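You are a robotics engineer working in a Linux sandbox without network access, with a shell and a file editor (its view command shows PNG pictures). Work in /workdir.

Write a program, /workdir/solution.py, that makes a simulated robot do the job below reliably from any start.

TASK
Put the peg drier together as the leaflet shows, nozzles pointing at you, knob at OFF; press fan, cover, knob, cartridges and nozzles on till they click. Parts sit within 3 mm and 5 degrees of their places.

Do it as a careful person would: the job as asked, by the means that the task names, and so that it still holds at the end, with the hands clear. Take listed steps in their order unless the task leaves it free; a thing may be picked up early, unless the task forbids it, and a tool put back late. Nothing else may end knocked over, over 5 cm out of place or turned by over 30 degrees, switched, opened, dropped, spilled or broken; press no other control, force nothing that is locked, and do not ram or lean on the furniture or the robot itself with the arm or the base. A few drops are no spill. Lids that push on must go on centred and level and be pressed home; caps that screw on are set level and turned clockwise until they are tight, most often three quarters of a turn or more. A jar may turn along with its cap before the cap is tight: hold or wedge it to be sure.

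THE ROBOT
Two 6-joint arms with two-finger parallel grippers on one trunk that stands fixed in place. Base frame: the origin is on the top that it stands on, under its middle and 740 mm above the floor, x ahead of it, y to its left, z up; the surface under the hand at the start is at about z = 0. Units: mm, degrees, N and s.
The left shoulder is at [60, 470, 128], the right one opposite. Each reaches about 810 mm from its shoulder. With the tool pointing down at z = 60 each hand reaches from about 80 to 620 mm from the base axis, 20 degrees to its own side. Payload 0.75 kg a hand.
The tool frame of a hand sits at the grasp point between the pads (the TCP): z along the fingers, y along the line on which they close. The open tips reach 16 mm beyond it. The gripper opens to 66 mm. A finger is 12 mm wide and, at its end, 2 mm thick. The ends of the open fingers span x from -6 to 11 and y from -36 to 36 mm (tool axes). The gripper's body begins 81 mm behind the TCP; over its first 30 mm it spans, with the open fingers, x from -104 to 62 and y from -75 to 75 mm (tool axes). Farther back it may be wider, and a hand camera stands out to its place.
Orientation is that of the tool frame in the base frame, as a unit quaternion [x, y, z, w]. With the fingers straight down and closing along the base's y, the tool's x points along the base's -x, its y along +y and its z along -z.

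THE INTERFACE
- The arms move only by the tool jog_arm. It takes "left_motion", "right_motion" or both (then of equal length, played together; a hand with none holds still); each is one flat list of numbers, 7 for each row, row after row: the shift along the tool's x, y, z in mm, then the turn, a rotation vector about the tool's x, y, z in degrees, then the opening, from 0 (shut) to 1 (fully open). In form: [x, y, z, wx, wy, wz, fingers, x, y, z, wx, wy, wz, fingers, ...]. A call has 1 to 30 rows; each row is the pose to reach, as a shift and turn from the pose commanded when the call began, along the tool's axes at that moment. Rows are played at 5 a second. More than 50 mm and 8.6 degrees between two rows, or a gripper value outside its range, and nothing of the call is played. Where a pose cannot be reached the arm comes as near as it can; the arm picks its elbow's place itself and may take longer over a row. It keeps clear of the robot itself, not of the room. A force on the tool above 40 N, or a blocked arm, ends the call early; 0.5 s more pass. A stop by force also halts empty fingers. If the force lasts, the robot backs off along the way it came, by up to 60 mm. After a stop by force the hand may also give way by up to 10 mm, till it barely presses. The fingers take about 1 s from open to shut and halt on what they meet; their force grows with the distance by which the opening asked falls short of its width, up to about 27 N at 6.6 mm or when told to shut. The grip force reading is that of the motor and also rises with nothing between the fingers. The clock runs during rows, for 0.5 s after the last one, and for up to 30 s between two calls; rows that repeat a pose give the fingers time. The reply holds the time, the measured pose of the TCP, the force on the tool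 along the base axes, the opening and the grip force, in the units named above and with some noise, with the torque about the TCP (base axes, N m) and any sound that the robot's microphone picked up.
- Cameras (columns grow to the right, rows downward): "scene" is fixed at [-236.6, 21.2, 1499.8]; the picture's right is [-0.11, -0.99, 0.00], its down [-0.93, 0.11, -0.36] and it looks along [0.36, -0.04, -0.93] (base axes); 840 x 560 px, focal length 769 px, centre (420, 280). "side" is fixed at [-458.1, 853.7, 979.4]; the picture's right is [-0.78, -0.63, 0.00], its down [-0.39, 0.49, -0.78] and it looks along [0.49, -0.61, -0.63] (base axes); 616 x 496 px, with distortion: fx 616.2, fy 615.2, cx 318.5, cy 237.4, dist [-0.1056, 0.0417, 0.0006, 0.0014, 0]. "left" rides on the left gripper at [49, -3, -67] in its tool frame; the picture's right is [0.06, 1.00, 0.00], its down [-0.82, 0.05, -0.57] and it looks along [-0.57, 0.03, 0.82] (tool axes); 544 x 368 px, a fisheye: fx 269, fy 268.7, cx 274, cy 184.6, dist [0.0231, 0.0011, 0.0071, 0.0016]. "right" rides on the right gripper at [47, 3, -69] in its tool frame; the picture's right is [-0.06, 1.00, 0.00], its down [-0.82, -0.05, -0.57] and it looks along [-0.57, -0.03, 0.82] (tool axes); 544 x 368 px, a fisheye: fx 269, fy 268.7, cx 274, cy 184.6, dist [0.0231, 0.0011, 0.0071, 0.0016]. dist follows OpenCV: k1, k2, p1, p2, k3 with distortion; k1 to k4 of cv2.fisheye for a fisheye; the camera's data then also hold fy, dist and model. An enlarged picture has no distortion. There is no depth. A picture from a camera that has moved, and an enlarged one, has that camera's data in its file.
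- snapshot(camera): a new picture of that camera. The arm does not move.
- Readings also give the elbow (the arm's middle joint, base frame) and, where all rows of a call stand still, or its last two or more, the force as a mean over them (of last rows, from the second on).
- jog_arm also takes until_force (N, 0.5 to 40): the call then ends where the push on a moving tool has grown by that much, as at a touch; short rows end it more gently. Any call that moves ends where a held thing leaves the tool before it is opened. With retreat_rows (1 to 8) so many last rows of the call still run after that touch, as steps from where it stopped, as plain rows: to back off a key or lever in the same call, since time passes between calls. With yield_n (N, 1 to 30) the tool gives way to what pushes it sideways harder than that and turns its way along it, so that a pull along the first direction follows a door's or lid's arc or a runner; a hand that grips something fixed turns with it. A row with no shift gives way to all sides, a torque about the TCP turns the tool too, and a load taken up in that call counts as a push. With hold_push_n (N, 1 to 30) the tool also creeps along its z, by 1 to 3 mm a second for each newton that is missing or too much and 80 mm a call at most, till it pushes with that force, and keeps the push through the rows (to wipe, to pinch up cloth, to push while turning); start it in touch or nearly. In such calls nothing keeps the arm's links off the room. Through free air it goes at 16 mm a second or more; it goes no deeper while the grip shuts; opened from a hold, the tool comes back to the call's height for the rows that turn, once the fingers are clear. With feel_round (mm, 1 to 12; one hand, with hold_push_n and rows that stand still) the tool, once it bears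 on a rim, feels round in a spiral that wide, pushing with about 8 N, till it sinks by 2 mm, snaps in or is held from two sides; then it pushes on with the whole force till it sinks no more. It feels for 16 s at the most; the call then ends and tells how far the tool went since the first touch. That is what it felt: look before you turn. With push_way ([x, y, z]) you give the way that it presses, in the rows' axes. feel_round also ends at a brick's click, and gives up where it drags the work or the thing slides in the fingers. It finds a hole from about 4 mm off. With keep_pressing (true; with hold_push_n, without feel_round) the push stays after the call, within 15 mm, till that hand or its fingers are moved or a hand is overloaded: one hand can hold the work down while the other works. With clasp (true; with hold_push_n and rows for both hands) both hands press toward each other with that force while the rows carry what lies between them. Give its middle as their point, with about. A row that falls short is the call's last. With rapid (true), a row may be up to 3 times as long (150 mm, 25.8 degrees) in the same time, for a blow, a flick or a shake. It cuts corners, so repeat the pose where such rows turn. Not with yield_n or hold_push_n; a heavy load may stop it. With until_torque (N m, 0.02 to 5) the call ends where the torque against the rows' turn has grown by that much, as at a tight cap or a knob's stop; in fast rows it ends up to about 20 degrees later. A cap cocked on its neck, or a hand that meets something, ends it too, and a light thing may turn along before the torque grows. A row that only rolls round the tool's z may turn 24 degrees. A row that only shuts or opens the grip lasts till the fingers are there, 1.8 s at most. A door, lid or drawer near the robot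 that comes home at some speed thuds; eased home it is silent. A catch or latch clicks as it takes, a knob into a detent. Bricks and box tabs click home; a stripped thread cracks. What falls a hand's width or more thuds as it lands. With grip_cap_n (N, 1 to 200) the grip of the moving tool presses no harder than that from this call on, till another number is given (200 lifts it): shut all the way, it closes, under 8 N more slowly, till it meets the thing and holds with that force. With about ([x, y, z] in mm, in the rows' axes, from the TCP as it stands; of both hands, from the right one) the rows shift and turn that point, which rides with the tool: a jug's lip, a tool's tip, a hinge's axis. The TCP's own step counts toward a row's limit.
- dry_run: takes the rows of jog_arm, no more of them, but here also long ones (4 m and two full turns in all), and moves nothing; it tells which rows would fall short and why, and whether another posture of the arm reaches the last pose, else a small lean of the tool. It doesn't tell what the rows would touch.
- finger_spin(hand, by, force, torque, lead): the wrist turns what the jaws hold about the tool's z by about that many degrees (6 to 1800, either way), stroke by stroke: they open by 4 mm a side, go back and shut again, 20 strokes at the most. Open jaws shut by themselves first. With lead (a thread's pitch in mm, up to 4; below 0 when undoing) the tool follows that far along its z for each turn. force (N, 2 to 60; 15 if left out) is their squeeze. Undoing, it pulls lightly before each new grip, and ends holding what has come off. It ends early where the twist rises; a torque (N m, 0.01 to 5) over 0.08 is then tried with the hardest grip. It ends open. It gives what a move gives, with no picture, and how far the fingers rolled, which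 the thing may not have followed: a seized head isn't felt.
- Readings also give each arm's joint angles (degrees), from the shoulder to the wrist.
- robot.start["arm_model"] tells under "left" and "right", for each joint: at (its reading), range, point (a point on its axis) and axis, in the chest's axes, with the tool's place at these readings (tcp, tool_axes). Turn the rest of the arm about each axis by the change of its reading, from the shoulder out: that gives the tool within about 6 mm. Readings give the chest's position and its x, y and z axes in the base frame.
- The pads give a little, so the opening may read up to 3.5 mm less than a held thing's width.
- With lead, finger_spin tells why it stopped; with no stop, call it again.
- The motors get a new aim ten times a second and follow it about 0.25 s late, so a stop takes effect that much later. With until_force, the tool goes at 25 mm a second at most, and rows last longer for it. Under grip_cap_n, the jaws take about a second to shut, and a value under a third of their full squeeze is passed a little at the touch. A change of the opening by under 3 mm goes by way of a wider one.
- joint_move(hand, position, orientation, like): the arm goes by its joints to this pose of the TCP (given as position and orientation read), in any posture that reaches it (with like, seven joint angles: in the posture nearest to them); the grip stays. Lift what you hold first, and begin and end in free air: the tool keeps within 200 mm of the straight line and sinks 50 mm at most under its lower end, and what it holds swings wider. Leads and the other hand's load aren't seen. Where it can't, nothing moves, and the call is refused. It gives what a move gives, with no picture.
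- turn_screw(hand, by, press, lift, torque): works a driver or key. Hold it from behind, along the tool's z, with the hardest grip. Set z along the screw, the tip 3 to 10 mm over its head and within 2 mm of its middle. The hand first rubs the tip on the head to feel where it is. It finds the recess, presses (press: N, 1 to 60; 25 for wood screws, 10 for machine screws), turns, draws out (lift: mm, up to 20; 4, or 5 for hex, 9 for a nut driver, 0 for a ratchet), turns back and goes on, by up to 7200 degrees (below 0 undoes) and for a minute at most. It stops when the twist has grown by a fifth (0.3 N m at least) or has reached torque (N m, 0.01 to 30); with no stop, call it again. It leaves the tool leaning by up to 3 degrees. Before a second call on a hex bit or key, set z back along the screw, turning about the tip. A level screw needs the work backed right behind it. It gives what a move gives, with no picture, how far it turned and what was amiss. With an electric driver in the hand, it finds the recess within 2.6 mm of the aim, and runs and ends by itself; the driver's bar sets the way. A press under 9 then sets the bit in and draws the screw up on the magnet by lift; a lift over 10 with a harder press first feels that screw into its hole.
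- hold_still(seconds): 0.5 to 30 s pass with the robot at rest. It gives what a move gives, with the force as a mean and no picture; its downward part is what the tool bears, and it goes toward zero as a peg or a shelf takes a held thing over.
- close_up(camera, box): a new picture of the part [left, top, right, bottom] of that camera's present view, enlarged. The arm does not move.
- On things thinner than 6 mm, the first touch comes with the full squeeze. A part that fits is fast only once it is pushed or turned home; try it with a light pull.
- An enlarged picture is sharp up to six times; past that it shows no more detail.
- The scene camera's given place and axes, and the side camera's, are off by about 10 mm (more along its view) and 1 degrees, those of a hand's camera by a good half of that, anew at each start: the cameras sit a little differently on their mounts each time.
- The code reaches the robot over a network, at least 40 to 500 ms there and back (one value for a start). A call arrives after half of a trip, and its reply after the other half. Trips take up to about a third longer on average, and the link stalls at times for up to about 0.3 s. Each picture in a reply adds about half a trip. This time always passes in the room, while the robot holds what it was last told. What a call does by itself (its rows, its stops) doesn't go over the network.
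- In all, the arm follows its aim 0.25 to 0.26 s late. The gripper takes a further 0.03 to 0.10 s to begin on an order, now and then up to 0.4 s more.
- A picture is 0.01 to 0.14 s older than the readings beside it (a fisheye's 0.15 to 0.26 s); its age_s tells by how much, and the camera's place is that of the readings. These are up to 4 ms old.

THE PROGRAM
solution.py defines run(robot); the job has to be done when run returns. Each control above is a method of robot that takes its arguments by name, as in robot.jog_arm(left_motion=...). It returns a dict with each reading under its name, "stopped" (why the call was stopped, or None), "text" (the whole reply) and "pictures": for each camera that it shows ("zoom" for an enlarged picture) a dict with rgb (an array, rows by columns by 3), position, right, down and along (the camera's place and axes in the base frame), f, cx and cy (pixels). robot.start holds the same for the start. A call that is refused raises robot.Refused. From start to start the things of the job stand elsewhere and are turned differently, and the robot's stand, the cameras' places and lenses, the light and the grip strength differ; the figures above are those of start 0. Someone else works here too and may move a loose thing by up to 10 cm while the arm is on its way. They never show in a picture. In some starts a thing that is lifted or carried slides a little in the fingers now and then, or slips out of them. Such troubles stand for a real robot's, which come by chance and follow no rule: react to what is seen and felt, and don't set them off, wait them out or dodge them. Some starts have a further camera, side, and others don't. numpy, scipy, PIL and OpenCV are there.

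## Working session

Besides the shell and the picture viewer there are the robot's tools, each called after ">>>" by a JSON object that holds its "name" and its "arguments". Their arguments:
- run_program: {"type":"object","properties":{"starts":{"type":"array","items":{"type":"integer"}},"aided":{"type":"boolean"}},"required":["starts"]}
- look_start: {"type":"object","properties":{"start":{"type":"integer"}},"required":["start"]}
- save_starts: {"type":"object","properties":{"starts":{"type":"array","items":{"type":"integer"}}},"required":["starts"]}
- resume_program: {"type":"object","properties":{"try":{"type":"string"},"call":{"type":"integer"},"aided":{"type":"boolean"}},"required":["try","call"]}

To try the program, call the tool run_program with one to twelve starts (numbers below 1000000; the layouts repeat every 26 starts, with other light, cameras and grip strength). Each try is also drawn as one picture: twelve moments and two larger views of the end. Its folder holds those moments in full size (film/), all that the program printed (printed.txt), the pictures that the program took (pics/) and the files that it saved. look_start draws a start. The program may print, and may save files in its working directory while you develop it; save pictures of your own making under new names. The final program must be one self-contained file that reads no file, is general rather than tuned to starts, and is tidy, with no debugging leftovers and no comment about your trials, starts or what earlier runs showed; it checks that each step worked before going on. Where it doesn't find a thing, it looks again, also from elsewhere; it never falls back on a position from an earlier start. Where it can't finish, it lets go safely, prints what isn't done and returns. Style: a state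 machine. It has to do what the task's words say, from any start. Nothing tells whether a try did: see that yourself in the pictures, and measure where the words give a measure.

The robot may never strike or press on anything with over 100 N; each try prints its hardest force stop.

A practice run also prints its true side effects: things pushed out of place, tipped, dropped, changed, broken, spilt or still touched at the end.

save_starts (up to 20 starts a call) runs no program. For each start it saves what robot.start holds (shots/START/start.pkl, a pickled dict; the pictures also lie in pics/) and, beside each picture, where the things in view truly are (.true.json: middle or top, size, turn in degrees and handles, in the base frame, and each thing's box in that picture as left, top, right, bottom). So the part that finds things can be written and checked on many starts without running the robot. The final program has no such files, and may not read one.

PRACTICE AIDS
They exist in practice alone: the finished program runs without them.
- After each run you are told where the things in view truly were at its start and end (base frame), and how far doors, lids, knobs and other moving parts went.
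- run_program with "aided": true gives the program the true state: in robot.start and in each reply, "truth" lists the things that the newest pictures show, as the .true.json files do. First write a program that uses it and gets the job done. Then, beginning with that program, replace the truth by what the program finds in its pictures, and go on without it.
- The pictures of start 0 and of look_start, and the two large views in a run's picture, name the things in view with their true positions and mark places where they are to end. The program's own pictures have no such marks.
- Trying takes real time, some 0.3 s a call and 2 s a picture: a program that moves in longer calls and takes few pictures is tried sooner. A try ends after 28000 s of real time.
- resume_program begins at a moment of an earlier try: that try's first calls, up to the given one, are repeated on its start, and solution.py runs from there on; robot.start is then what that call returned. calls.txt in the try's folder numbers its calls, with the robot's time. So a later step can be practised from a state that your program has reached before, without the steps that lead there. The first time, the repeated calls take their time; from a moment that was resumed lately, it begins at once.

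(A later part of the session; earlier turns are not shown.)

View /workdir/runs/034_start380/film.png

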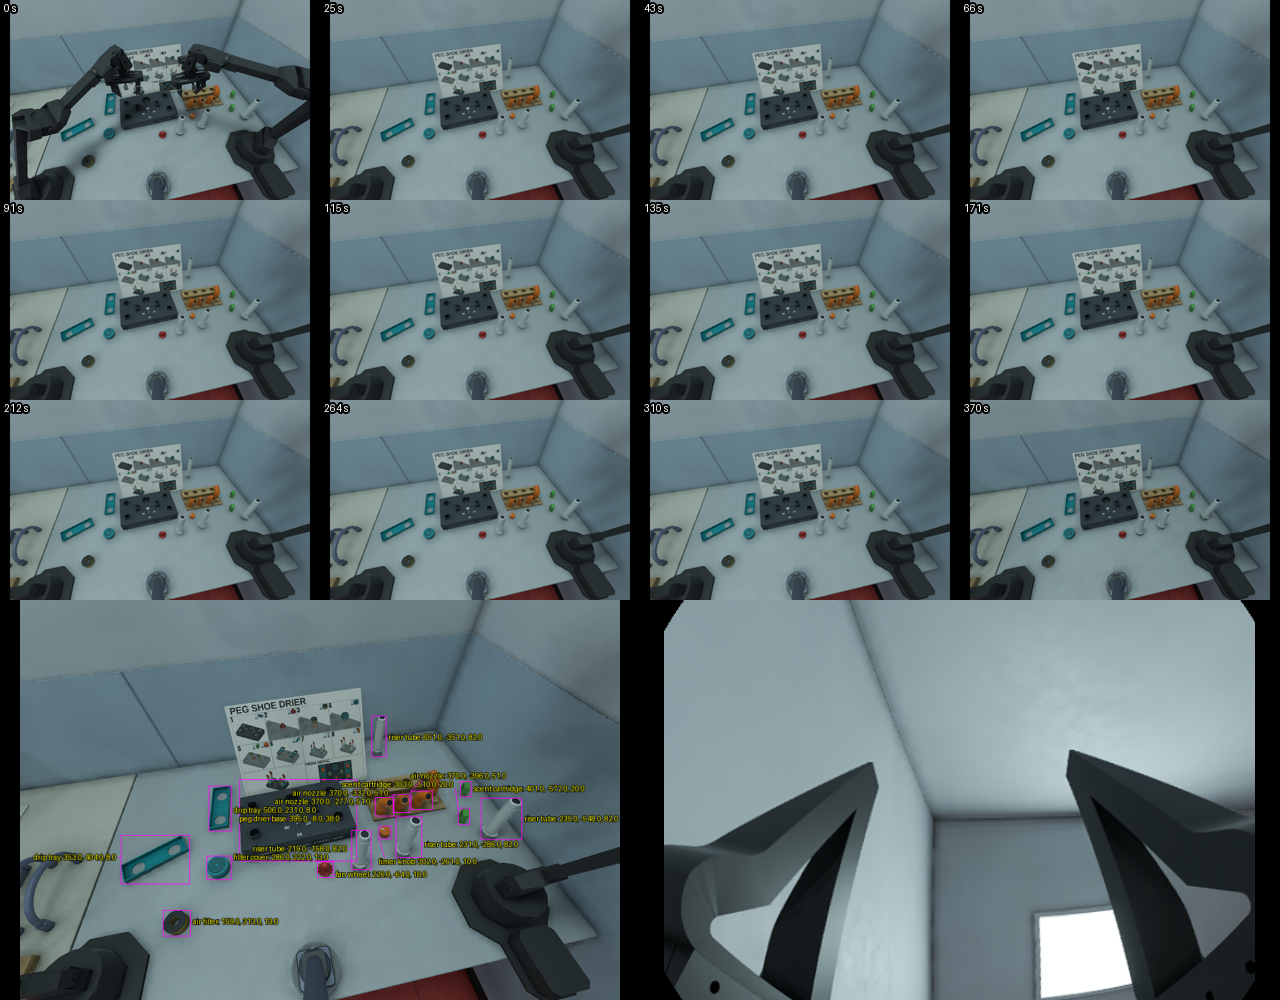

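```bash
cd /workdir && grep -n "leaflet" solution.py | head -60
```

```text
249:def leaflet_model():
250:    """The leaflet on its wedge, with its origin under its lower edge."""
255:    return Model("leaflet", None, [wedge], any=[posed(face, rectangle(0, 152, 0, 211.5, 152, spacing=12))],
268:LEAFLET, RACK, BASE = leaflet_model(), rack_model(), base_model()
334:def leaflet_steps():
335:    """The seats in the leaflet's order, grouped into steps within which the order is free."""
1119:        self.table, self.leaflet, self.rack, self.base = (Thing(model, None) for model in (TABLE, LEAFLET, RACK, BASE))
1120:        self.steps, self.loose, self.refuted, self.in_hand = leaflet_steps(), [], [], None
1160:        return self.walls() + TRUNK + FEET + solids_of([self.leaflet, self.rack])
1170:        """Finds the leaflet, and the table, which the walls adjoin."""
1172:        self.leaflet.pose = find_fixture(view, LEAFLET, (520, 0, 0), np.arange(-120, -59, 2.0), 200)
1173:        view.screens = arms + self.leaflet.solids() + FEET
1202:            view.screens = arms + TRUNK + self.leaflet.solids() + FEET + self.things([thing, self.base])
1254:            backdrop = self.leaflet.solids() + view.screens + FEET * (shade == "any")
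1964:        self.rough_room = TRUNK + [CLUTTER] + [solid.grown(25) for solid in world.walls() + world.leaflet.solids()]
1987:            arm.bounds = world.walls() + TRUNK + world.leaflet.solids()
```

```bash
cd /workdir && cat src/e_survey.py && cat dev/replay.py && cat dev/room.py
```

```text
# ---------------------------------------------------------------- finding things

TRUNK = [lathe((30, 0), (30, 620)), block((-200, 60), (-105, 105), (590, 760))]
FEET = [lathe((58, 0), (58, 30))] + [
    solid.at(shift(x, y)) for x, y, _ in SHOULDERS.values()
    for solid in (lathe((105, 0), (105, 22)), lathe((80, 0), (80, 175)), block((-200, 0), (-50, 50), (0, 75)))]
GUARDS = [lathe((112, 0), (113, 88)).at(shift(x, y)) for x, y, _ in SHOULDERS.values()]
FLOOR = block((-900, 1500), (-1200, 1500), (-60, -2))
WALLS = [block((400, 900), (-1200, 1500), (0, 1500)), block((-1200, 900), (-1000, -600), (0, 1500)),
         block((-900, 900), (640, 1500), (0, 300))]
CLUTTER = block((-300, 900), (-900, 1500), (-60, 170))
RACK_SIDE = np.array([400, -320, 0.0])
LEAST_MERIT = 0.45
CAUTION = 0.15
SEARCH_ROUNDS = [("teal", [COVER, TRAY], True), ("green", [CARTRIDGE], True), ("red", [FAN], True),
                 ("orange", [KNOB, NOZZLE], True), ("any", [FILTER, TUBE], False), ("ochre", [FILTER], True),
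                 ("any", [FILTER, TUBE], True)]


def find_fixture(view, model, place, yaws, radius):
    """The pose of a large thing that stands within a radius of the place, turned by one of the angles."""
    coarse = view.part(np.array([(0, 0), view.size]), 0, 1 / 3)
    guesses = search(view, model, shift(*place) @ turn(Z, yaws), radius, view.screens)[:4]
    fits = [fit([coarse], model, guess, [10, 10, 0.3, 0.2, 0.2, 2], 8, tries=2) for guess in guesses]
    pose, agreement = max(fits, key=lambda found: found[1] * len(match_edges(coarse, model, found[0], 1.0)))
    if agreement < 0.35:
        raise Setback(f"the {model.name} was not found")
    return level(pose, place[Z])


def find_base(view):
    """The base's pose as the view shows it; the white labels round the knob's pin tell its front."""
    guess = find_fixture(view, BASE, (320, 0, DECK), np.arange(0, 180, 3.0), 300)
    spots = np.vstack([LABELS + step for step in product(range(-6, 7, 2), range(-4, 5, 2), [0])])
    guess = max(guess @ turn(Z, np.array([0, 180])),
                key=lambda pose: sample(view.channel("bright"), view.pixels(carry(pose, spots))[None]).mean())
    return fit([view], BASE, guess, [10, 10, 20, 0.3, 0.3, 3], 4)[0]


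def clues(view, shade):
    """The pixels that may belong to a part which shows in this shade; of the ochre pleats only a strip may show."""
    if shade == "ochre":
        return cv2.dilate(np.uint8(view.channel(shade) > 0.15), np.ones((7, 7))) > 0
    if shade in HUES:
        return view.channel(shade) > 0.15
    slope = norm(np.dstack(np.gradient(view.channel("bright"))))
    return cv2.morphologyEx(np.uint8(slope > 0.03), cv2.MORPH_CLOSE, np.ones((9, 9))) & view.known > 0


def likeness(view, thing):
    """How far the picture shows a part's outline, and its colour within, from 0 to 1."""
    points = outline(view, thing.model, thing.pose)[0]
    inside = view.silhouette(thing.solids()) & (view.known > 0)
    if not (len(points) and inside.any()):
        return 0.0
    shown = np.mean(view.shows(points) & ~view.hidden(points, view.screens, 1.5))
    if thing.model.shade in HUES:
        coloured = clues(view, thing.model.shade)[inside]
    else:
        coloured = (view.rgb[inside].mean(1) > 0.6) == (thing.model is TUBE)
    return np.sqrt(shown) * min(1.0, coloured.mean() / 0.6)


def play_of(thing, rise=1.5):
    """How far a resting part may be off a guess, along and about upright axes."""
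    if thing.upright:
        return [8, 8, rise, 0.4, 0.4, 10 if thing.model.period else 0.1]
    return [8, 8, rise, 4, 4, 10]


def squared(model, pose):
    """The pose of a round part that lies or leans, spun so that its y axis is level."""
    if model.period or tilt_of(pose) < 10:
        return pose
    return pose @ turn(Z, np.degrees(np.arctan2(-pose[Z, Y], -pose[Z, X])))


def confirm(views, thing, guesses):
    """Fits a part to close views, starting from each of the poses; gives whether it shows in them."""
    pose, agreement = best_of(fit(views, thing.model, guess, [8, 8, 6, 6, 6, 10], 4, tries=2) for guess in guesses)
    if agreement * max(likeness(view, Thing(thing.model, pose)) for view in views) < LEAST_MERIT:
        return False
    thing.pose, thing.examined = squared(thing.model, pose), True
    return True


class World:
    """What stands where."""

    def __init__(self):
        self.table, self.leaflet, self.rack, self.base = (Thing(model, None) for model in (TABLE, LEAFLET, RACK, BASE))
        self.steps, self.loose, self.refuted, self.in_hand = leaflet_steps(), [], [], None
        self.seats, self.caution = [seat for step in self.steps for seat in step], CAUTION

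    def at_seat(self, seat):
        return Thing(seat.model, self.base.pose @ seat.pose)

    @property
    def seated(self):
        return [self.at_seat(seat) for seat in self.seats if seat.filled]

    def beside(self, pose):
        """The solids of the parts that are seated elsewhere than over this pose."""
        return solids_of(thing for thing in self.seated if norm((thing.middle - place_of(pose))[:2]) > 55)

    def missing(self, model):
        wanted = sum(seat.model is model and not seat.filled for seat in self.seats)
        return wanted - sum(thing.model is model for thing in filter(None, [*self.loose, self.in_hand]))

    @property
    def complete(self):
        return all(self.missing(model) <= 0 for model in HOLDS)

    def lost(self, thing):
        return thing not in [*self.loose, self.in_hand] and self.missing(thing.model) > 0

    def forget(self, thing):
        self.loose.remove(thing)
        self.refuted.append(thing)

    def doubt(self, *models):
        """Forgets the loose parts of these kinds or on the base, and those of their colours, which may be mixed up."""
        doubted = [thing for thing in self.loose if thing.model in models or self.floor_at(thing.middle) >= DECK]
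        shades = {model.shade for model in models} | {thing.model.shade for thing in doubted}
        self.refuted += doubted
        self.loose = [thing for thing in self.loose if thing.model.shade not in shades]

    def walls(self):
        return [wall.at(self.table.pose) for wall in WALLS]

    def fixtures(self):
        return self.walls() + TRUNK + FEET + solids_of([self.leaflet, self.rack])

    def things(self, without=()):
        return solids_of(thing for thing in [self.base] + self.loose + self.seated if thing not in without)

    def obstacles(self, without=()):
        """All that an arm must keep clear of; the robot refuses to take a hand into the guards round its feet."""
        return [FLOOR] + GUARDS + self.fixtures() + self.things(without)

    def find_room(self, view):
        """Finds the leaflet, and the table, which the walls adjoin."""
        arms = view.screens
        self.leaflet.pose = find_fixture(view, LEAFLET, (520, 0, 0), np.arange(-120, -59, 2.0), 200)
        view.screens = arms + self.leaflet.solids() + FEET
        self.table.pose = find_fixture(view, TABLE, (320, -20, 0), np.arange(-3, 3.1, 0.5), 80)
        view.screens = arms

    def find_rack(self, view):
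        self.rack.pose = find_fixture(view, RACK, RACK_SIDE, np.arange(0, 360, 4.0), 200)

    def follow_base(self, view):
        """Finds the base anew unless it still stands where it stood."""
        pose, agreement = self.fit_base(view, self.base.pose)
        if agreement < 0.85:
            found = level(find_base(view), DECK)
            if self.seated and found[:3, X] @ self.base.pose[:3, X] < 0:
                found = found @ turn(Z, 180)
            pose, agreement = best_of([(pose, agreement), self.fit_base(view, found)])
        if norm(motion_of(inv(self.base.pose) @ pose)) > 3:
            self.base.pose = level(pose, DECK)

    def fit_base(self, view, guess):
        arms = view.screens
        view.screens = arms + solids_of(Thing(seat.model, guess @ seat.pose) for seat in self.seats if seat.filled)
        found = fit([view], BASE, guess, [5, 5, 0.3, 0.1, 0.1, 2], 5)
        view.screens = arms
        return found

    def review(self, view):
        """Keeps the loose parts that the view hides, and those that it shows where a hand's camera saw them."""
        arms, kept = view.screens, []
        for thing in self.loose:
            view.screens = arms + TRUNK + self.leaflet.solids() + FEET + self.things([thing, self.base])
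            near = view.part(view.pixels(thing.corners).clip(0, view.size), 30)
            points = carry(thing.pose, thing.model.beads[:, :3])
            pose, agreement = fit([near], thing.model, thing.pose, [4, 4, 0.3, 0.3, 0.3, 2], 6)
            hidden = np.mean(near.hidden(points, near.screens, 10) | ~near.shows(points)) > 0.5
            if hidden or thing.examined and agreement * likeness(near, Thing(thing.model, pose)) > 0.4:
                kept.append(thing)
        self.loose, view.screens = kept, arms

    def floor_at(self, place, model=None):
        """The height of what a part would stand on there; tubes stand in the holes of the rack's ledge."""
        trays = solids_of(thing for thing in self.seated if thing.model is TRAY)
        tops = [solid for solid in self.rack.solids()[:1 if model is TUBE else 2] + self.base.solids()[:1] + trays
                if solid.heights(np.append(place[:2], solid.high[Z] - 3)).max() < 0]
        return max([solid.high[Z] for solid in tops], default=0.0)

    def onto_floor(self, view, model, pose):
        """The pose slid along the line of sight till the part rests on what is under it."""
        middle, corners = carry(pose, [model.middle])[0], carry(pose, model.corners)
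        lowest = corners[:, Z].min()
        foot = corners[corners[:, Z] < lowest + 3].mean(0)
        for floor in (DECK + TRAY.height, DECK, 32, 8, 0):
            slide = view.point_at(view.pixels(middle), floor + middle[Z] - lowest) - middle
            if floor == 0 or abs(self.floor_at(foot + slide, model) - floor) < 3:
                return shift(*slide) @ pose

    def explanations(self, view, model, pixel, blanks):
        """Yields the ways in which a part of this kind could rest at the pixel, each after its merit."""
        for index, rest in enumerate(model.rests):
            turns = turn(Z, np.arange(0, 360 if index else model.period + 1e-6, np.clip(500 / model.radius, 6, 15)))
            place = view.point_at(pixel, carry(rest, [model.middle])[0, Z])
            for guess in search(view, model, shift(*place[:2]) @ turns @ rest, model.radius + 8, blanks)[:3]:
                thing = Thing(model, search(view, model, self.onto_floor(view, model, guess)[None], 12, blanks)[0])
                near = view.part(view.pixels(thing.corners).clip(0, view.size), 30, 0.75)
                thing.pose, agreement = fit([near], model, thing.pose, play_of(thing, 6), 3, tries=2)
                merit = agreement * likeness(near, thing) * (1 if index == 0 else 0.9 if model.height > 35 else 0.6)
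                thing.pose = squared(model, self.onto_floor(view, model, thing.pose))
                doubts = sum(other.model is model and norm(other.middle - thing.middle) < 12 for other in self.refuted)
                yield merit * (1 - 1.7 * self.caution) ** doubts, thing

    def best_explanation(self, view, model, pixel, blanks):
        """Marks the merit down for look-alikes: straight edges pass for a lying tube, the empty well for a filter."""
        merit, thing = max(self.explanations(view, model, pixel, blanks), key=itemgetter(0))
        in_well = norm(carry(inv(self.base.pose), [thing.middle])[0, :2] - WELL) < 25 and not self.seats[0].filled
        suspicion = 1 + 3 * in_well if model is FILTER else model is TUBE and not thing.upright
        return merit - self.caution * suspicion, thing

    def find_parts(self, view):
        """Looks for the parts that are not yet accounted for, and adds them to the loose ones."""
        room = view.silhouette([block((-390, 390), (-588, 588), (-1, 0)).at(self.table.pose)])
        for shade, kinds, anywhere in SEARCH_ROUNDS:
            wanted = [model for model in kinds for _ in range(self.missing(model))]
            backdrop = self.leaflet.solids() + view.screens + FEET * (shade == "any")
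            backdrop += [] if anywhere else solids_of([self.base, self.rack])
            finds = self.patches(view, wanted, clues(view, shade) & room, backdrop) if wanted else []
            merits = np.array([[find[model][0] for model in wanted] for find in finds]).reshape(len(finds), len(wanted))
            for row, column in zip(*linear_sum_assignment(merits, maximize=True)):
                if merits[row, column] > LEAST_MERIT:
                    self.loose.append(finds[row][wanted[column]][1])

    def patches(self, view, wanted, mask, backdrop):
        """For each patch of the mask that may be one of the wanted parts, its best explanation as each kind."""
        scale, arms = view.scale_at(view.point_at(view.size / 2, 0)), view.screens
        known = solids_of(self.loose + [thing for thing in self.seated if thing.model is not TRAY or TRAY in wanted])
        mask, finds, sure = mask & ~view.silhouette(backdrop + known, 5 / scale), [], 0
        for _ in range(16):
            _, density, _, pixel = cv2.minMaxLoc(cv2.blur(np.float32(mask), (int(16 / scale) | 1,) * 2))
            if density < 0.3 or sure == len(wanted):
                break
            view.screens = arms + known
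            find = {model: self.best_explanation(view, model, pixel, known) for model in dict.fromkeys(wanted)}
            merit, thing = max(find.values(), key=itemgetter(0))
            if merit > LEAST_MERIT:
                finds, known, sure = finds + [find], known + thing.solids(), sure + (merit > 0.6)
                mask &= ~view.silhouette(thing.solids(), 6 / scale)
            else:
                mask &= cv2.circle(np.ones(mask.shape, np.uint8), pixel, int(22 / scale), 0, -1) > 0
        view.screens = arms
        return finds
import sys,glob,json,pickle; sys.path.insert(0,'/workdir/dev')
from dbg import *
from PIL import Image
def picture(f):
    j=json.load(open(f[:-4]+'.json')); j=j.get('camera',j) if isinstance(j.get('camera'),dict) else j
    return {**{k:(np.array(v) if isinstance(v,list) else v) for k,v in j.items()},'rgb':np.array(Image.open(f).convert('RGB'))}
class Replay:
    def __init__(s,run,gain=1):
        d=f'/workdir/runs/{run}/pics'; s.gain=gain; s.start=dict(pictures={c:s.get(f'{d}/000_{c}.png') for c in ('scene','left','right')})
        s.files=iter(sorted(glob.glob(d+'/*_zoom.png'),key=lambda f:int(f.split('/')[-1].split('_')[0])))
    def get(s,f):
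        p=picture(f); p['rgb']=(p['rgb']*float(s.gain)).clip(0,255).astype('u1'); return p
    def close_up(s,camera,box): return dict(pictures=dict(zoom=s.get(next(s.files))))
def first_view(run,gain=1):
    v=scene_view(Replay(run,gain)); v.screens=[s.at(p) for h in SHOULDERS for body,p in zip((UPPER_ARM,LOWER_ARM,GRIPPER),links(shift(*SHOULDERS[h]),STOWED)) for s in body]; return v
"""fixtures found in the first scene view of every run with tiles; optional gain"""
import sys; sys.path.insert(0,'/workdir/dev')
from replay import *
np.set_printoptions(precision=0)
gain=float(sys.argv[1]); out={}
for run in sys.argv[2:]:
    try: v=first_view(run,gain)
    except Exception as e: continue
    w=World(); r=[]
    for f in (lambda:find_base(v),lambda:(w.find_room(v),w.table.pose)[1],lambda:w.leaflet.pose,lambda:(w.find_rack(v),w.rack.pose)[1]):
        try: p=f(); r+=[np.append(p[:2,3],yaw_of(p))]
        except Exception as e: r+=[np.full(3,np.nan)]
    out[run]=np.array(r)
pickle.dump(out,open(f'/tmp/room_{gain}_{sys.argv[2]}.pkl','wb'))
```

```bash
cd /workdir && cat src/c_vision.py
```

```text
# ---------------------------------------------------------------- fitting shapes to pictures

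HUES = {"orange": (0.86, 0.51), "red": (1.0, 0.04), "green": (-0.7, 0.71), "teal": (-0.99, -0.1),
        "wood": (0.61, 0.79), "ochre": (0.21, 0.98)}


def camera_pose(picture):
    axes = np.stack([picture["right"], picture["down"], picture["along"]], 1)
    pose = shift(*picture["position"])
    pose[:3, :3] = Rotation.from_matrix(axes).as_matrix()
    return pose


def white_of(picture):
    """The colour of the bright grey surfaces, which fill most of any wide picture."""
    pixels = picture["rgb"][::4, ::4].reshape(-1, 3).astype(np.float32)
    grey = pixels.mean(1)
    return np.median(pixels[(grey >= np.percentile(grey, 60)) & (grey <= np.percentile(grey, 90))], 0)


def sample(image, pixels):
    """The image's values at an array of pixels."""
    if not pixels.size:
        return np.zeros(pixels.shape[:2])
    x, y = pixels.astype(np.float32).transpose(2, 0, 1)
    return cv2.remap(image, x, y, cv2.INTER_LINEAR, borderMode=cv2.BORDER_CONSTANT)


class View:
    """An undistorted picture, the pose of its camera, and the bodies that may block its sight."""

    def __init__(self, rgb, f, centre, pose, screens=()):
        self.rgb, self.f, self.centre, self.pose, self.screens = rgb, f, centre, pose, list(screens)
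        self.size, self.channels = np.array(rgb.shape[1::-1]), {}
        self.known = cv2.erode(np.uint8(rgb[..., 0] > 0), np.ones((7, 7)), borderValue=0)

    @classmethod
    def of(cls, picture, pose, white):
        rgb = picture["rgb"].astype(np.float32) / white
        rgb = (cv2.GaussianBlur(rgb, (0, 0), 0.8) + 1e-3) * picture.get("known", 1)
        return cls(rgb, picture["f"], np.array([picture["cx"], picture["cy"]]) - 0.5, pose)

    def part(self, pixels, border, shrink=1.0):
        """The part of the view that holds the pixels, made smaller by a factor."""
        low, high = np.floor(pixels.min(0) - border), np.ceil(pixels.max(0) + border)
        rgb = cv2.warpAffine(self.rgb, np.column_stack([np.eye(2), -low]), (high - low).astype(int),
                             flags=cv2.INTER_NEAREST)
        rgb = cv2.resize(rgb, None, fx=shrink, fy=shrink, interpolation=cv2.INTER_AREA)
        return View(rgb, self.f * shrink, (self.centre - low + 0.5) * shrink - 0.5, self.pose, self.screens)

    @property
    def eye(self):
        return place_of(self.pose)

    def depths(self, points):
        return np.maximum((points - self.eye) @ self.pose[:3, Z], 1.0)

    def pixels(self, points):
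        return (points - self.eye) @ self.pose[:3, :2] * (self.f / self.depths(points))[..., None] + self.centre

    def shows(self, points):
        return sample(self.known, self.pixels(points)[None])[0] > 0

    def scale_at(self, point):
        """The size of a pixel there."""
        return self.depths(point) / self.f

    def point_at(self, pixel, height):
        """Where the line of sight through a pixel reaches the given height."""
        ray = self.pose[:3, :3] @ np.append((pixel - self.centre) / self.f, 1)
        return self.eye + ray * (height - self.eye[Z]) / min(ray[Z], -1e-3)

    def channel(self, name):
        """How strongly each pixel shows one of the hues, or else its brightness."""
        if name not in self.channels:
            red, green, blue = cv2.split(self.rgb)
            grey = (red + green + blue) / 3
            if name in HUES:
                u, v = HUES[name]
                along, across = (red - green) * u + (green - blue) * v, (red - green) * v - (green - blue) * u
                self.channels[name] = np.clip((along - 2 * np.abs(across)) / (grey + 0.1), 0, 0.7)
            else:
                self.channels[name] = np.log(grey + 0.15)
        return self.channels[name]

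    def silhouette(self, solids, border=0):
        """The pixels that the solids cover, and those within a border."""
        cover = np.zeros(self.size[::-1], np.uint8)
        for solid in solids:
            if self.depths(solid.corners).min() > 1:
                hull = cv2.convexHull(np.int32(self.pixels(solid.corners).clip(-1e5, 1e5) * 16))
                cv2.fillConvexPoly(cover, hull, 1, shift=4)
        return cv2.dilate(cover, np.ones((2 * int(border) + 1,) * 2)) > 0

    def hidden(self, points, solids, margin):
        """Which of the points lie behind any of the solids."""
        near = points + unit(self.eye - points) * (1 + 2 * max(margin, 0))
        low, high = np.minimum(points.min(0), self.eye) - margin, np.maximum(points.max(0), self.eye) + margin
        hidden = np.zeros(len(points), bool)
        for solid in solids:
            if (solid.high > low).all() and (solid.low < high).all():
                size = norm(solid.high - solid.low) / 2 + 2 * abs(margin)
                close = norm(np.cross((solid.high + solid.low) / 2 - self.eye, unit(near - self.eye))) < size
                hidden[close] |= solid.hides(self.eye, near[close], margin)
        return hidden


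def outline(view, model, pose):
    """Evenly spaced points on a thing's outline, and the outline's normals there."""
    cover = np.zeros(view.size[::-1], np.uint8)
    spacing = norm(np.ptp(view.pixels(carry(pose, model.corners)).clip(0, view.size), axis=0)) / 70 + 0.5
    points, tangents = [], []
    for solid in model.solids:
        corners = carry(pose, solid.corners)
        pixels = view.pixels(corners).clip(-1e4, 1e4)
        order = cv2.convexHull(pixels.astype(np.float32), returnPoints=False)[:, 0]
        cv2.fillConvexPoly(cover, (pixels[order] * 16).astype(np.int32), 1, shift=4)
        order = np.append(order, order[0])
        corners = corners[order]
        sides = np.diff(corners, axis=0)
        ends = np.append(0, norm(np.diff(pixels[order], axis=0)).cumsum())
        stations = np.arange(0.5, ends[-1], max(spacing, ends[-1] / 400))
        index = np.searchsorted(ends, stations) - 1
        points += [corners[index] + sides[index] * ((stations - ends[index]) / np.diff(ends)[index])[:, None]]
        tangents += [sides[index]]
    points = np.vstack(points)
    normals = unit(np.cross(np.vstack(tangents), points - view.eye))
    outside = view.pixels(points) + 2 * unit(normals @ view.pose[:3, :2])
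    free = sample(cover, outside[None])[0] == 0
    return points[free], normals[free]


def edges_of(view, model, pose, screened=True):
    """Yields the edges that should show, for each channel, as points and normals from strong to weak."""
    sets = [(model.shade, *outline(view, model, pose))] if model.shade else []
    for channel, marks in model.marks.items():
        points, across, facing, sight = np.hsplit(posed(pose, marks), [3, 6, 9])
        back = unit(view.eye - points)
        lean = (back * across).sum(1)
        seen = ((back * facing).sum(1) > 0.25) & (lean >= sight[:, 0]) & (lean <= sight[:, 1])
        sets += [(channel, points[seen], unit(np.cross(np.cross(facing, across), back))[seen])]
    for channel, points, normals in sets:
        seen = view.shows(points) if screened and len(points) else np.ones(len(points), bool)
        if screened and seen.any():
            seen[seen] = ~view.hidden(points[seen], view.screens, 1.5)
        if seen.any():
            yield channel, points[seen], normals[seen]


def match_edges(view, model, pose, reach):
    """For each edge point: place, normal, offset to the edge in the picture, its strength and mm per pixel."""
    matches = [np.zeros((0, 9))]
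    for channel, points, normals in edges_of(view, model, pose):
        ways = normals @ view.pose[:3, :2]
        scales = view.scale_at(points) * norm(ways)
        span = int(np.clip(reach / np.median(scales), 3, 60))
        steps = np.arange(-span - 2, span + 3)
        pixels = view.pixels(points)[:, None] + unit(ways)[:, None] * steps[:, None]
        profile = sample(view.channel(channel), pixels.clip(0, view.size - 1))
        drop = profile[:, :-2] - profile[:, 2:]
        if channel == "any":
            drop = np.abs(drop)
        before, peak, after = drop[:, :-2], drop[:, 1:-1], drop[:, 2:]
        steps = steps[2:-2]
        merit = np.sqrt(peak.clip(0)) * np.exp(-0.5 * (steps / (0.7 * span)) ** 2) * (peak >= before) * (peak >= after)
        best = np.arange(len(points)), merit.argmax(1)
        bend = np.minimum(before[best] - 2 * peak[best] + after[best], -1e-6)
        offsets = (steps[best[1]] + (0.5 * (before[best] - after[best]) / bend).clip(-0.5, 0.5)) * scales
        strength = (peak[best] / (0.08 if channel in HUES else 0.05) - 0.25).clip(0, 1) * (merit[best] > 0)
        matches += [np.column_stack([points, normals, offsets, strength, scales])]
    return np.vstack(matches)


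def converge(views, model, pivot, local, spread, reach, motion):
    """Matches edges and corrects the pose in turn, within an ever shorter reach."""
    prior, pose, agreement = np.diag(1 / spread ** 2), pivot @ pose_of(motion) @ local, 0.0
    for width in [*np.geomspace(reach, 1.0, 2 + int(np.log2(reach) * 1.5)), 1.0]:
        matches = np.vstack([match_edges(view, model, pose, width) for view in views])
        if len(matches) < 12:
            return pose, 0.0
        points, normals, (offsets, strength, scales) = matches[:, :3], matches[:, 3:6], matches[:, 6:].T
        normals = normals @ pivot[:3, :3]
        slopes = np.hstack([normals, np.radians(np.cross(carry(inv(pivot), points) - motion[:3], normals))])
        noise = np.hypot(0.15, 0.4 * scales)
        trust = strength / noise ** 2 * min(1.0, 40 * len(views) / len(matches))
        step = np.zeros(6)
        for slack in (1.0, 0.5, 0.3, 0.2):
            weights = trust / (1 + ((slopes @ step - offsets) / np.maximum(slack * width, 1.5 * noise)) ** 2) ** 2
            step = np.linalg.solve(slopes.T * weights @ slopes + prior, slopes.T @ (weights * offsets) - prior @ motion)
        motion = motion + step
        pose = pivot @ pose_of(motion) @ local
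        agreement = np.mean(strength * (np.abs(slopes @ step - offsets) < np.hypot(0.5, scales)))
    return pose, agreement


def best_of(fits):
    return max(fits, key=itemgetter(1))


def fit(views, model, pose, spread, reach, pivot=None, tries=5):
    """Moves a pose till the model's edges lie on those in the views; gives it, and the share that do.

    `spread` tells how far the pose may be off along and about the axes of `pivot`, which is upright and in
    the thing's middle if left out. Edges are first sought within `reach`, from up to `tries` first guesses.
    """
    if pivot is None:
        pivot = shift(*carry(pose, [model.middle])[0])
    spread, best = np.asarray(spread, float), (pose, 0.0)
    scatter = np.minimum(spread, [reach] * 3 + [np.degrees(reach / model.radius)] * 3)
    guesses = np.vstack([np.zeros(6), np.random.default_rng(0).normal(size=(tries - 1, 6)) * scatter * 0.7])
    for guess in guesses:
        best = best_of([best, converge(views, model, pivot, inv(pivot) @ pose, spread, reach, guess)])
        if best[1] > 0.93:
            break
    return best


def doubled(ways):
    """Directions in a picture with their angles doubled, so that opposite ones become the same."""
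    x, y = ways[..., X], ways[..., Y]
    return np.stack([x * x - y * y, 2 * x * y], -1) / (np.hypot(x, y)[..., None] + 1e-6)


def search(view, model, poses, radius, blanks=()):
    """Slides each pose over the table, up to `radius`, to where it fits best; gives them best first.

    Edges that lie on any of the solids in `blanks` do not count.
    """
    middles = carry(poses, [model.middle])[:, 0]
    scale = view.scale_at(middles[0])
    shrink = min(1.0, scale / np.clip(model.radius / 40, 0.8, 2.5))
    span = int(radius / scale * shrink) + 1
    corners = view.pixels(carry(poses, model.corners[::1 + len(model.corners) // 60])).reshape(-1, 2)
    small = view.part(corners.clip(-view.size / 2, 1.5 * view.size), (span + 4) / shrink, shrink)
    counted, fields, ranked = small.known & ~small.silhouette(blanks, 2), {}, []
    for pose, middle in zip(poses, middles):
        scores, count = np.zeros((2 * span + 1,) * 2), 0
        for channel, points, normals in edges_of(small, model, pose, screened=False):
            if channel not in fields:
                slope = np.dstack(np.gradient(cv2.GaussianBlur(small.channel(channel), (0, 0), 0.8))[::-1])
                fall = -slope * (counted / (norm(slope) + 0.025))[..., None]
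                fields[channel] = np.float32(doubled(fall) if channel == "any" else fall)
            stencil = np.zeros((*(small.size[::-1] - 2 * span), 2), np.float32)
            ways = unit(normals @ view.pose[:3, :2])
            x, y = (small.pixels(points).round() - span).clip(0, small.size - 2 * span - 1).astype(int).T
            np.add.at(stencil, (y, x), doubled(ways) if channel == "any" else ways)
            scores, count = scores + cv2.matchTemplate(fields[channel], stencil, cv2.TM_CCORR), count + len(points)
        _, best, _, slide = cv2.minMaxLoc(scores)
        moved = small.point_at(small.pixels(middle) + slide - span, middle[Z])
        ranked += [(best / (count + 20), shift(*(moved - middle)) @ pose)]
    return [pose for _, pose in sorted(ranked, key=lambda entry: -entry[0])]
```

View /workdir/runs/034_start380/pics/000_scene.png

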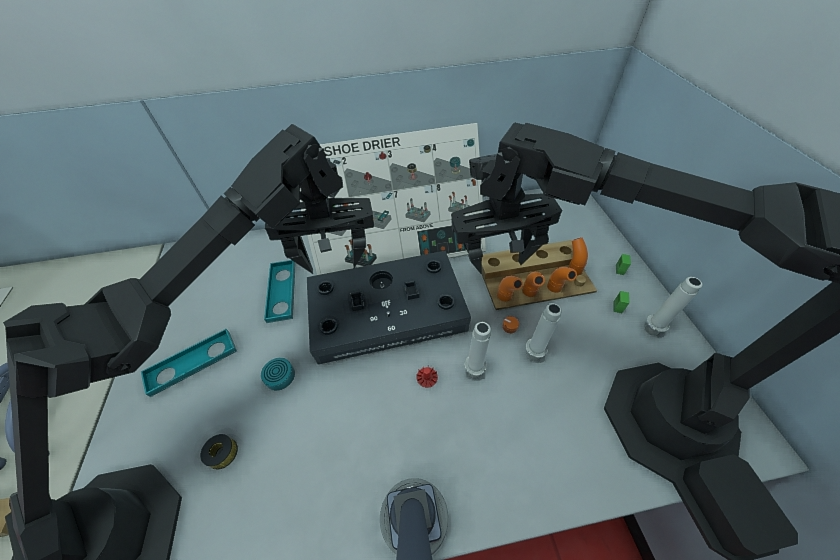

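```bash
cd /workdir && cat runs/034_start380/pics/000_scene.json; echo; sed -n 240,270p solution.py; cat dev/dbg.py; cat src/g_calibration.py
```

```text
{"position": [-75.7, -16.0, 651.4], "right": [-0.1851, -0.9827, 0.0], "down": [-0.7611, 0.1434, -0.6326], "along": [0.6216, -0.1171, -0.7745], "f": 359.4, "cx": 420.0, "cy": 280.0, "age_s": 0.097}
        solids += [lathe((16.5, 0), (16.5, 7)).at(shift(x, y))]
        edges += [circle(x, y, 7, 16.5, 1, far), circle(x, y, 7, 13.3, -1, (-0.3, 1)), circle(x, y, 0, 16.5, -1, near)]
    for x, y in BAYS:
        solids += [block((x - 12, x + 12), (y - 18.5, y + 18.5), (0, 14))]
        edges += [rectangle(x, y, 14, 12, 18.5, 1, far, 4), rectangle(x, y, 14, 9.5, 15.5, -1, far, 4),
                  rectangle(x, y, 0, 12, 18.5, -1, near, 4)]
    return Model("base", None, solids, bright=edges)


def leaflet_model():
    """The leaflet on its wedge, with its origin under its lower edge."""
    face = shift(z=1) @ turn(X, 60)
    wedge = Solid([(x, y, z) for x in (-212, 212) for y, z in ((0, 0), (152, 265), (190, 265), (190, 0))])
    cells = np.array([(x, 184.5, 0) for x in range(-95, 200, 8)])
    prints = [rectangle(101, 45.5, 0, 57.5, 34.3, -1, spacing=5), mark(cells, np.tile([0, 1, 0], (len(cells), 1)))]
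    return Model("leaflet", None, [wedge], any=[posed(face, rectangle(0, 152, 0, 211.5, 152, spacing=12))],
                 bright=[posed(face, marks) for marks in prints])


def rack_model():
    places = (-90, -30, 30, 90)
    solids = [block((-120, 120), (-70, 73), (0, 8)), block((-120, 120), (13, 73), (8, 32))]
    solids += [lathe((11.5, 8), (11.5, 24)).at(shift(x, -40)) for x in places]
    return Model("rack", "wood", solids, bright=[circle(x, 43, 32, 14, -1) for x in places])


TABLE = Model("table", None, [block((-400, 400), (-600, 600), (-40, 0))],
              bright=[rectangle(0, 0, 0, 400, 600, spacing=12)])
LEAFLET, RACK, BASE = leaflet_model(), rack_model(), base_model()
COLLAR = Model("collar", None, [lathe((16.5, 0), (16.5, 7))], 0, teal=[circle(0, 0, 7, 16.5, -1, (0.15, 1))],
               bright=[circle(0, 0, 7, 13.3, -1, (-0.3, 1))])
from lib import *
import pickle
np.set_printoptions(linewidth=200,suppress=True,precision=2)
def draw(view,items,k=1,crop=False,text=''):
    im=(view.rgb*150).clip(0,255).astype('u1')[...,::-1].copy(); allp=[]
    if k!=1: im=cv2.resize(im,None,fx=k,fy=k,interpolation=cv2.INTER_CUBIC)
    for model,pose in items:
        m=match_edges(view,model,pose,1.0)
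        for r in m:
            p=(view.pixels(r[:3])+.5)*k-.5; good=abs(r[6])<np.hypot(.5,r[8]) and r[7]>.3; allp.append(p)
            cv2.circle(im,(int(p[0]*16),int(p[1]*16)),16,(0,255,0) if good else (0,0,255),-1,cv2.LINE_AA,4)
    if crop and allp:
        a=np.array(allp); c=(a.min(0)+a.max(0))/2; h=(a.max(0)-a.min(0)).max()*.6+5
        im=cv2.warpAffine(im,np.array([[1,0,h-c[0]],[0,1,h-c[1]]])*crop/(2*h),(crop,crop),flags=cv2.INTER_LINEAR)
    if text: cv2.putText(im,text,(4,16),0,.5,(0,255,255),1,cv2.LINE_AA)
    return im
def sheet(ims,cols,name='/workdir/v/a.png'):
    h=max(i.shape[0] for i in ims); w=max(i.shape[1] for i in ims)
    ims=[np.pad(i,((0,h-i.shape[0]),(0,w-i.shape[1]),(0,0))) for i in ims]; ims+=[ims[0]*0]*(-len(ims)%cols)
    cv2.imwrite(name,np.vstack([np.hstack(ims[j:j+cols]) for j in range(0,len(ims),cols)]))

def unpack(f):
    d=pickle.load(open(f,'rb')) if isinstance(f,str) else f; rgb=d['rgb'].astype('f4')/100 if 'rgb' in d else (lambda a:(a/np.float32(140)+np.float32(1e-3))*(a.max(2,keepdims=True)>2))(cv2.imdecode(d['jpg'],1))
    v=View(rgb,d['f'],d['centre'],d['pose'],[Solid(c,p.astype(float)) for c,p in d['screens']]); v.items=d.get('items'); return v
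def image(v): return (v.rgb*150).clip(0,255).astype('u1')[...,::-1].copy()
def runfile(n,name):
    import glob; return sorted(glob.glob(f'/workdir/runs/*_start{n}/fits/*_{name}.pkl'))


# ---------------------------------------------------------------- calibration against the base

BASE_SPREAD = [40, 40, 6]
OFFSET_SPREAD = [2, 2, 2, 3, 3, 3]
MOUNT_SPREAD = [5, 5, 7, 0.6, 0.6, 0.6]
FOOT_SPREAD = [4, 4, 2, 0.3, 0.3, 0.01]


def calibration_postures(arm, target, solids, count=7):
    """Postures that see the target and differ from one another as much as they can."""
    options = np.vstack([viewpoints(arm, target, distance, solids, 29)[0] for distance in (260, 320)])
    options = options[(slack(options) > 12) & (np.abs(options[:, 3]) < 70)]
    if len(options) < count:
        raise Setback(f"the {arm.side} arm cannot look at the base")
    chosen = [np.median(options, 0)]
    for _ in range(count):
        chosen += [options[norm((options[:, None] - np.array(chosen)) * [2, 2, 1, 1, 1.5, 0.5]).min(1).argmax()]]
    return sorted(chosen[1:], key=lambda joints: joints[5])


@dataclass
class Sighting:
    """A hand camera's view of the base, with the arm's joint readings and the base's pose in the camera's frame."""
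    arm: Arm
    readings: np.ndarray
    view: View
    pose: np.ndarray = None
    agreement: float = 0.0

    def measure(self, base, radius):
        """Seeks the base near where it is expected; it may be off by a shift, or by a swing of the camera."""
        arm, view, turns = self.arm, self.view, turn(Z, np.arange(-12, 13, 2.0))
        expected = view.pose @ inv(arm.tool_at(self.readings + arm.offsets) @ arm.camera) @ base.pose
        shifted = search(view, BASE, expected @ turns, radius)[0]
        swing = np.degrees(np.cross(unit(place_of(expected) - view.eye), unit(place_of(shifted) - view.eye)))
        swung = shift(*view.eye) @ pose_of(np.append(np.zeros(3), swing)) @ shift(*-view.eye) @ expected
        for guess in (expected, search(view, BASE, swung @ turns, 20)[0], shifted):
            if self.agreement < 0.9:
                pose, agreement = fit([view], BASE, guess, [20, 20, 20, 5, 5, 5], 10, tries=8)
                self.pose, self.agreement = best_of([(self.pose, self.agreement), (inv(view.pose) @ pose, agreement)])


def adjust(sightings, base, least_agreement):
    """Corrects the arms and the base's pose till the clear sightings agree; gives each arm's misfits in mm."""
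    start, seen = base.pose, {}
    for sighting in sightings:
        if sighting.agreement > least_agreement:
            seen.setdefault(sighting.arm, []).append((sighting.readings, sighting.pose))

    def misfits(values):
        base.pose, errors = start @ shift(*values[:2]) @ turn(Z, values[2]), []
        for arm, (offsets, mount, foot) in zip(seen, values[3:].reshape(-1, 3, 6)):
            arm.offsets, arm.mount, arm.foot = offsets, pose_of(mount), arm.nominal @ pose_of(foot)
            joints, poses = map(np.array, zip(*seen[arm]))
            errors += [motion_of(inv(base.pose) @ arm.tool_at(joints + offsets) @ arm.camera @ poses)]
        return [error * [1, 1, 1, 3.5, 3.5, 3.5] for error in errors]

    if not seen:
        return []
    spread = np.array(BASE_SPREAD + (OFFSET_SPREAD + MOUNT_SPREAD + FOOT_SPREAD) * len(seen))
    best = least_squares(lambda values: np.append(np.vstack(misfits(values)) / 0.35, values / spread),
                         np.zeros(len(spread)), loss="soft_l1", x_scale=spread, max_nfev=25)
    return [norm(errors) for errors in misfits(best.x)]


def reconcile(sightings, base):
    """Measures the sightings again with what all of them tell; gives whether they agree for both arms."""
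    for _ in range(3):
        for sighting in sightings:
            sighting.measure(base, 50)
        misfits = adjust(sightings, base, 0.6)
        if sum(len(each) >= 5 for each in misfits) == 2 and np.sort(np.concatenate(misfits))[-2] < 5:
            return True
    return False
```

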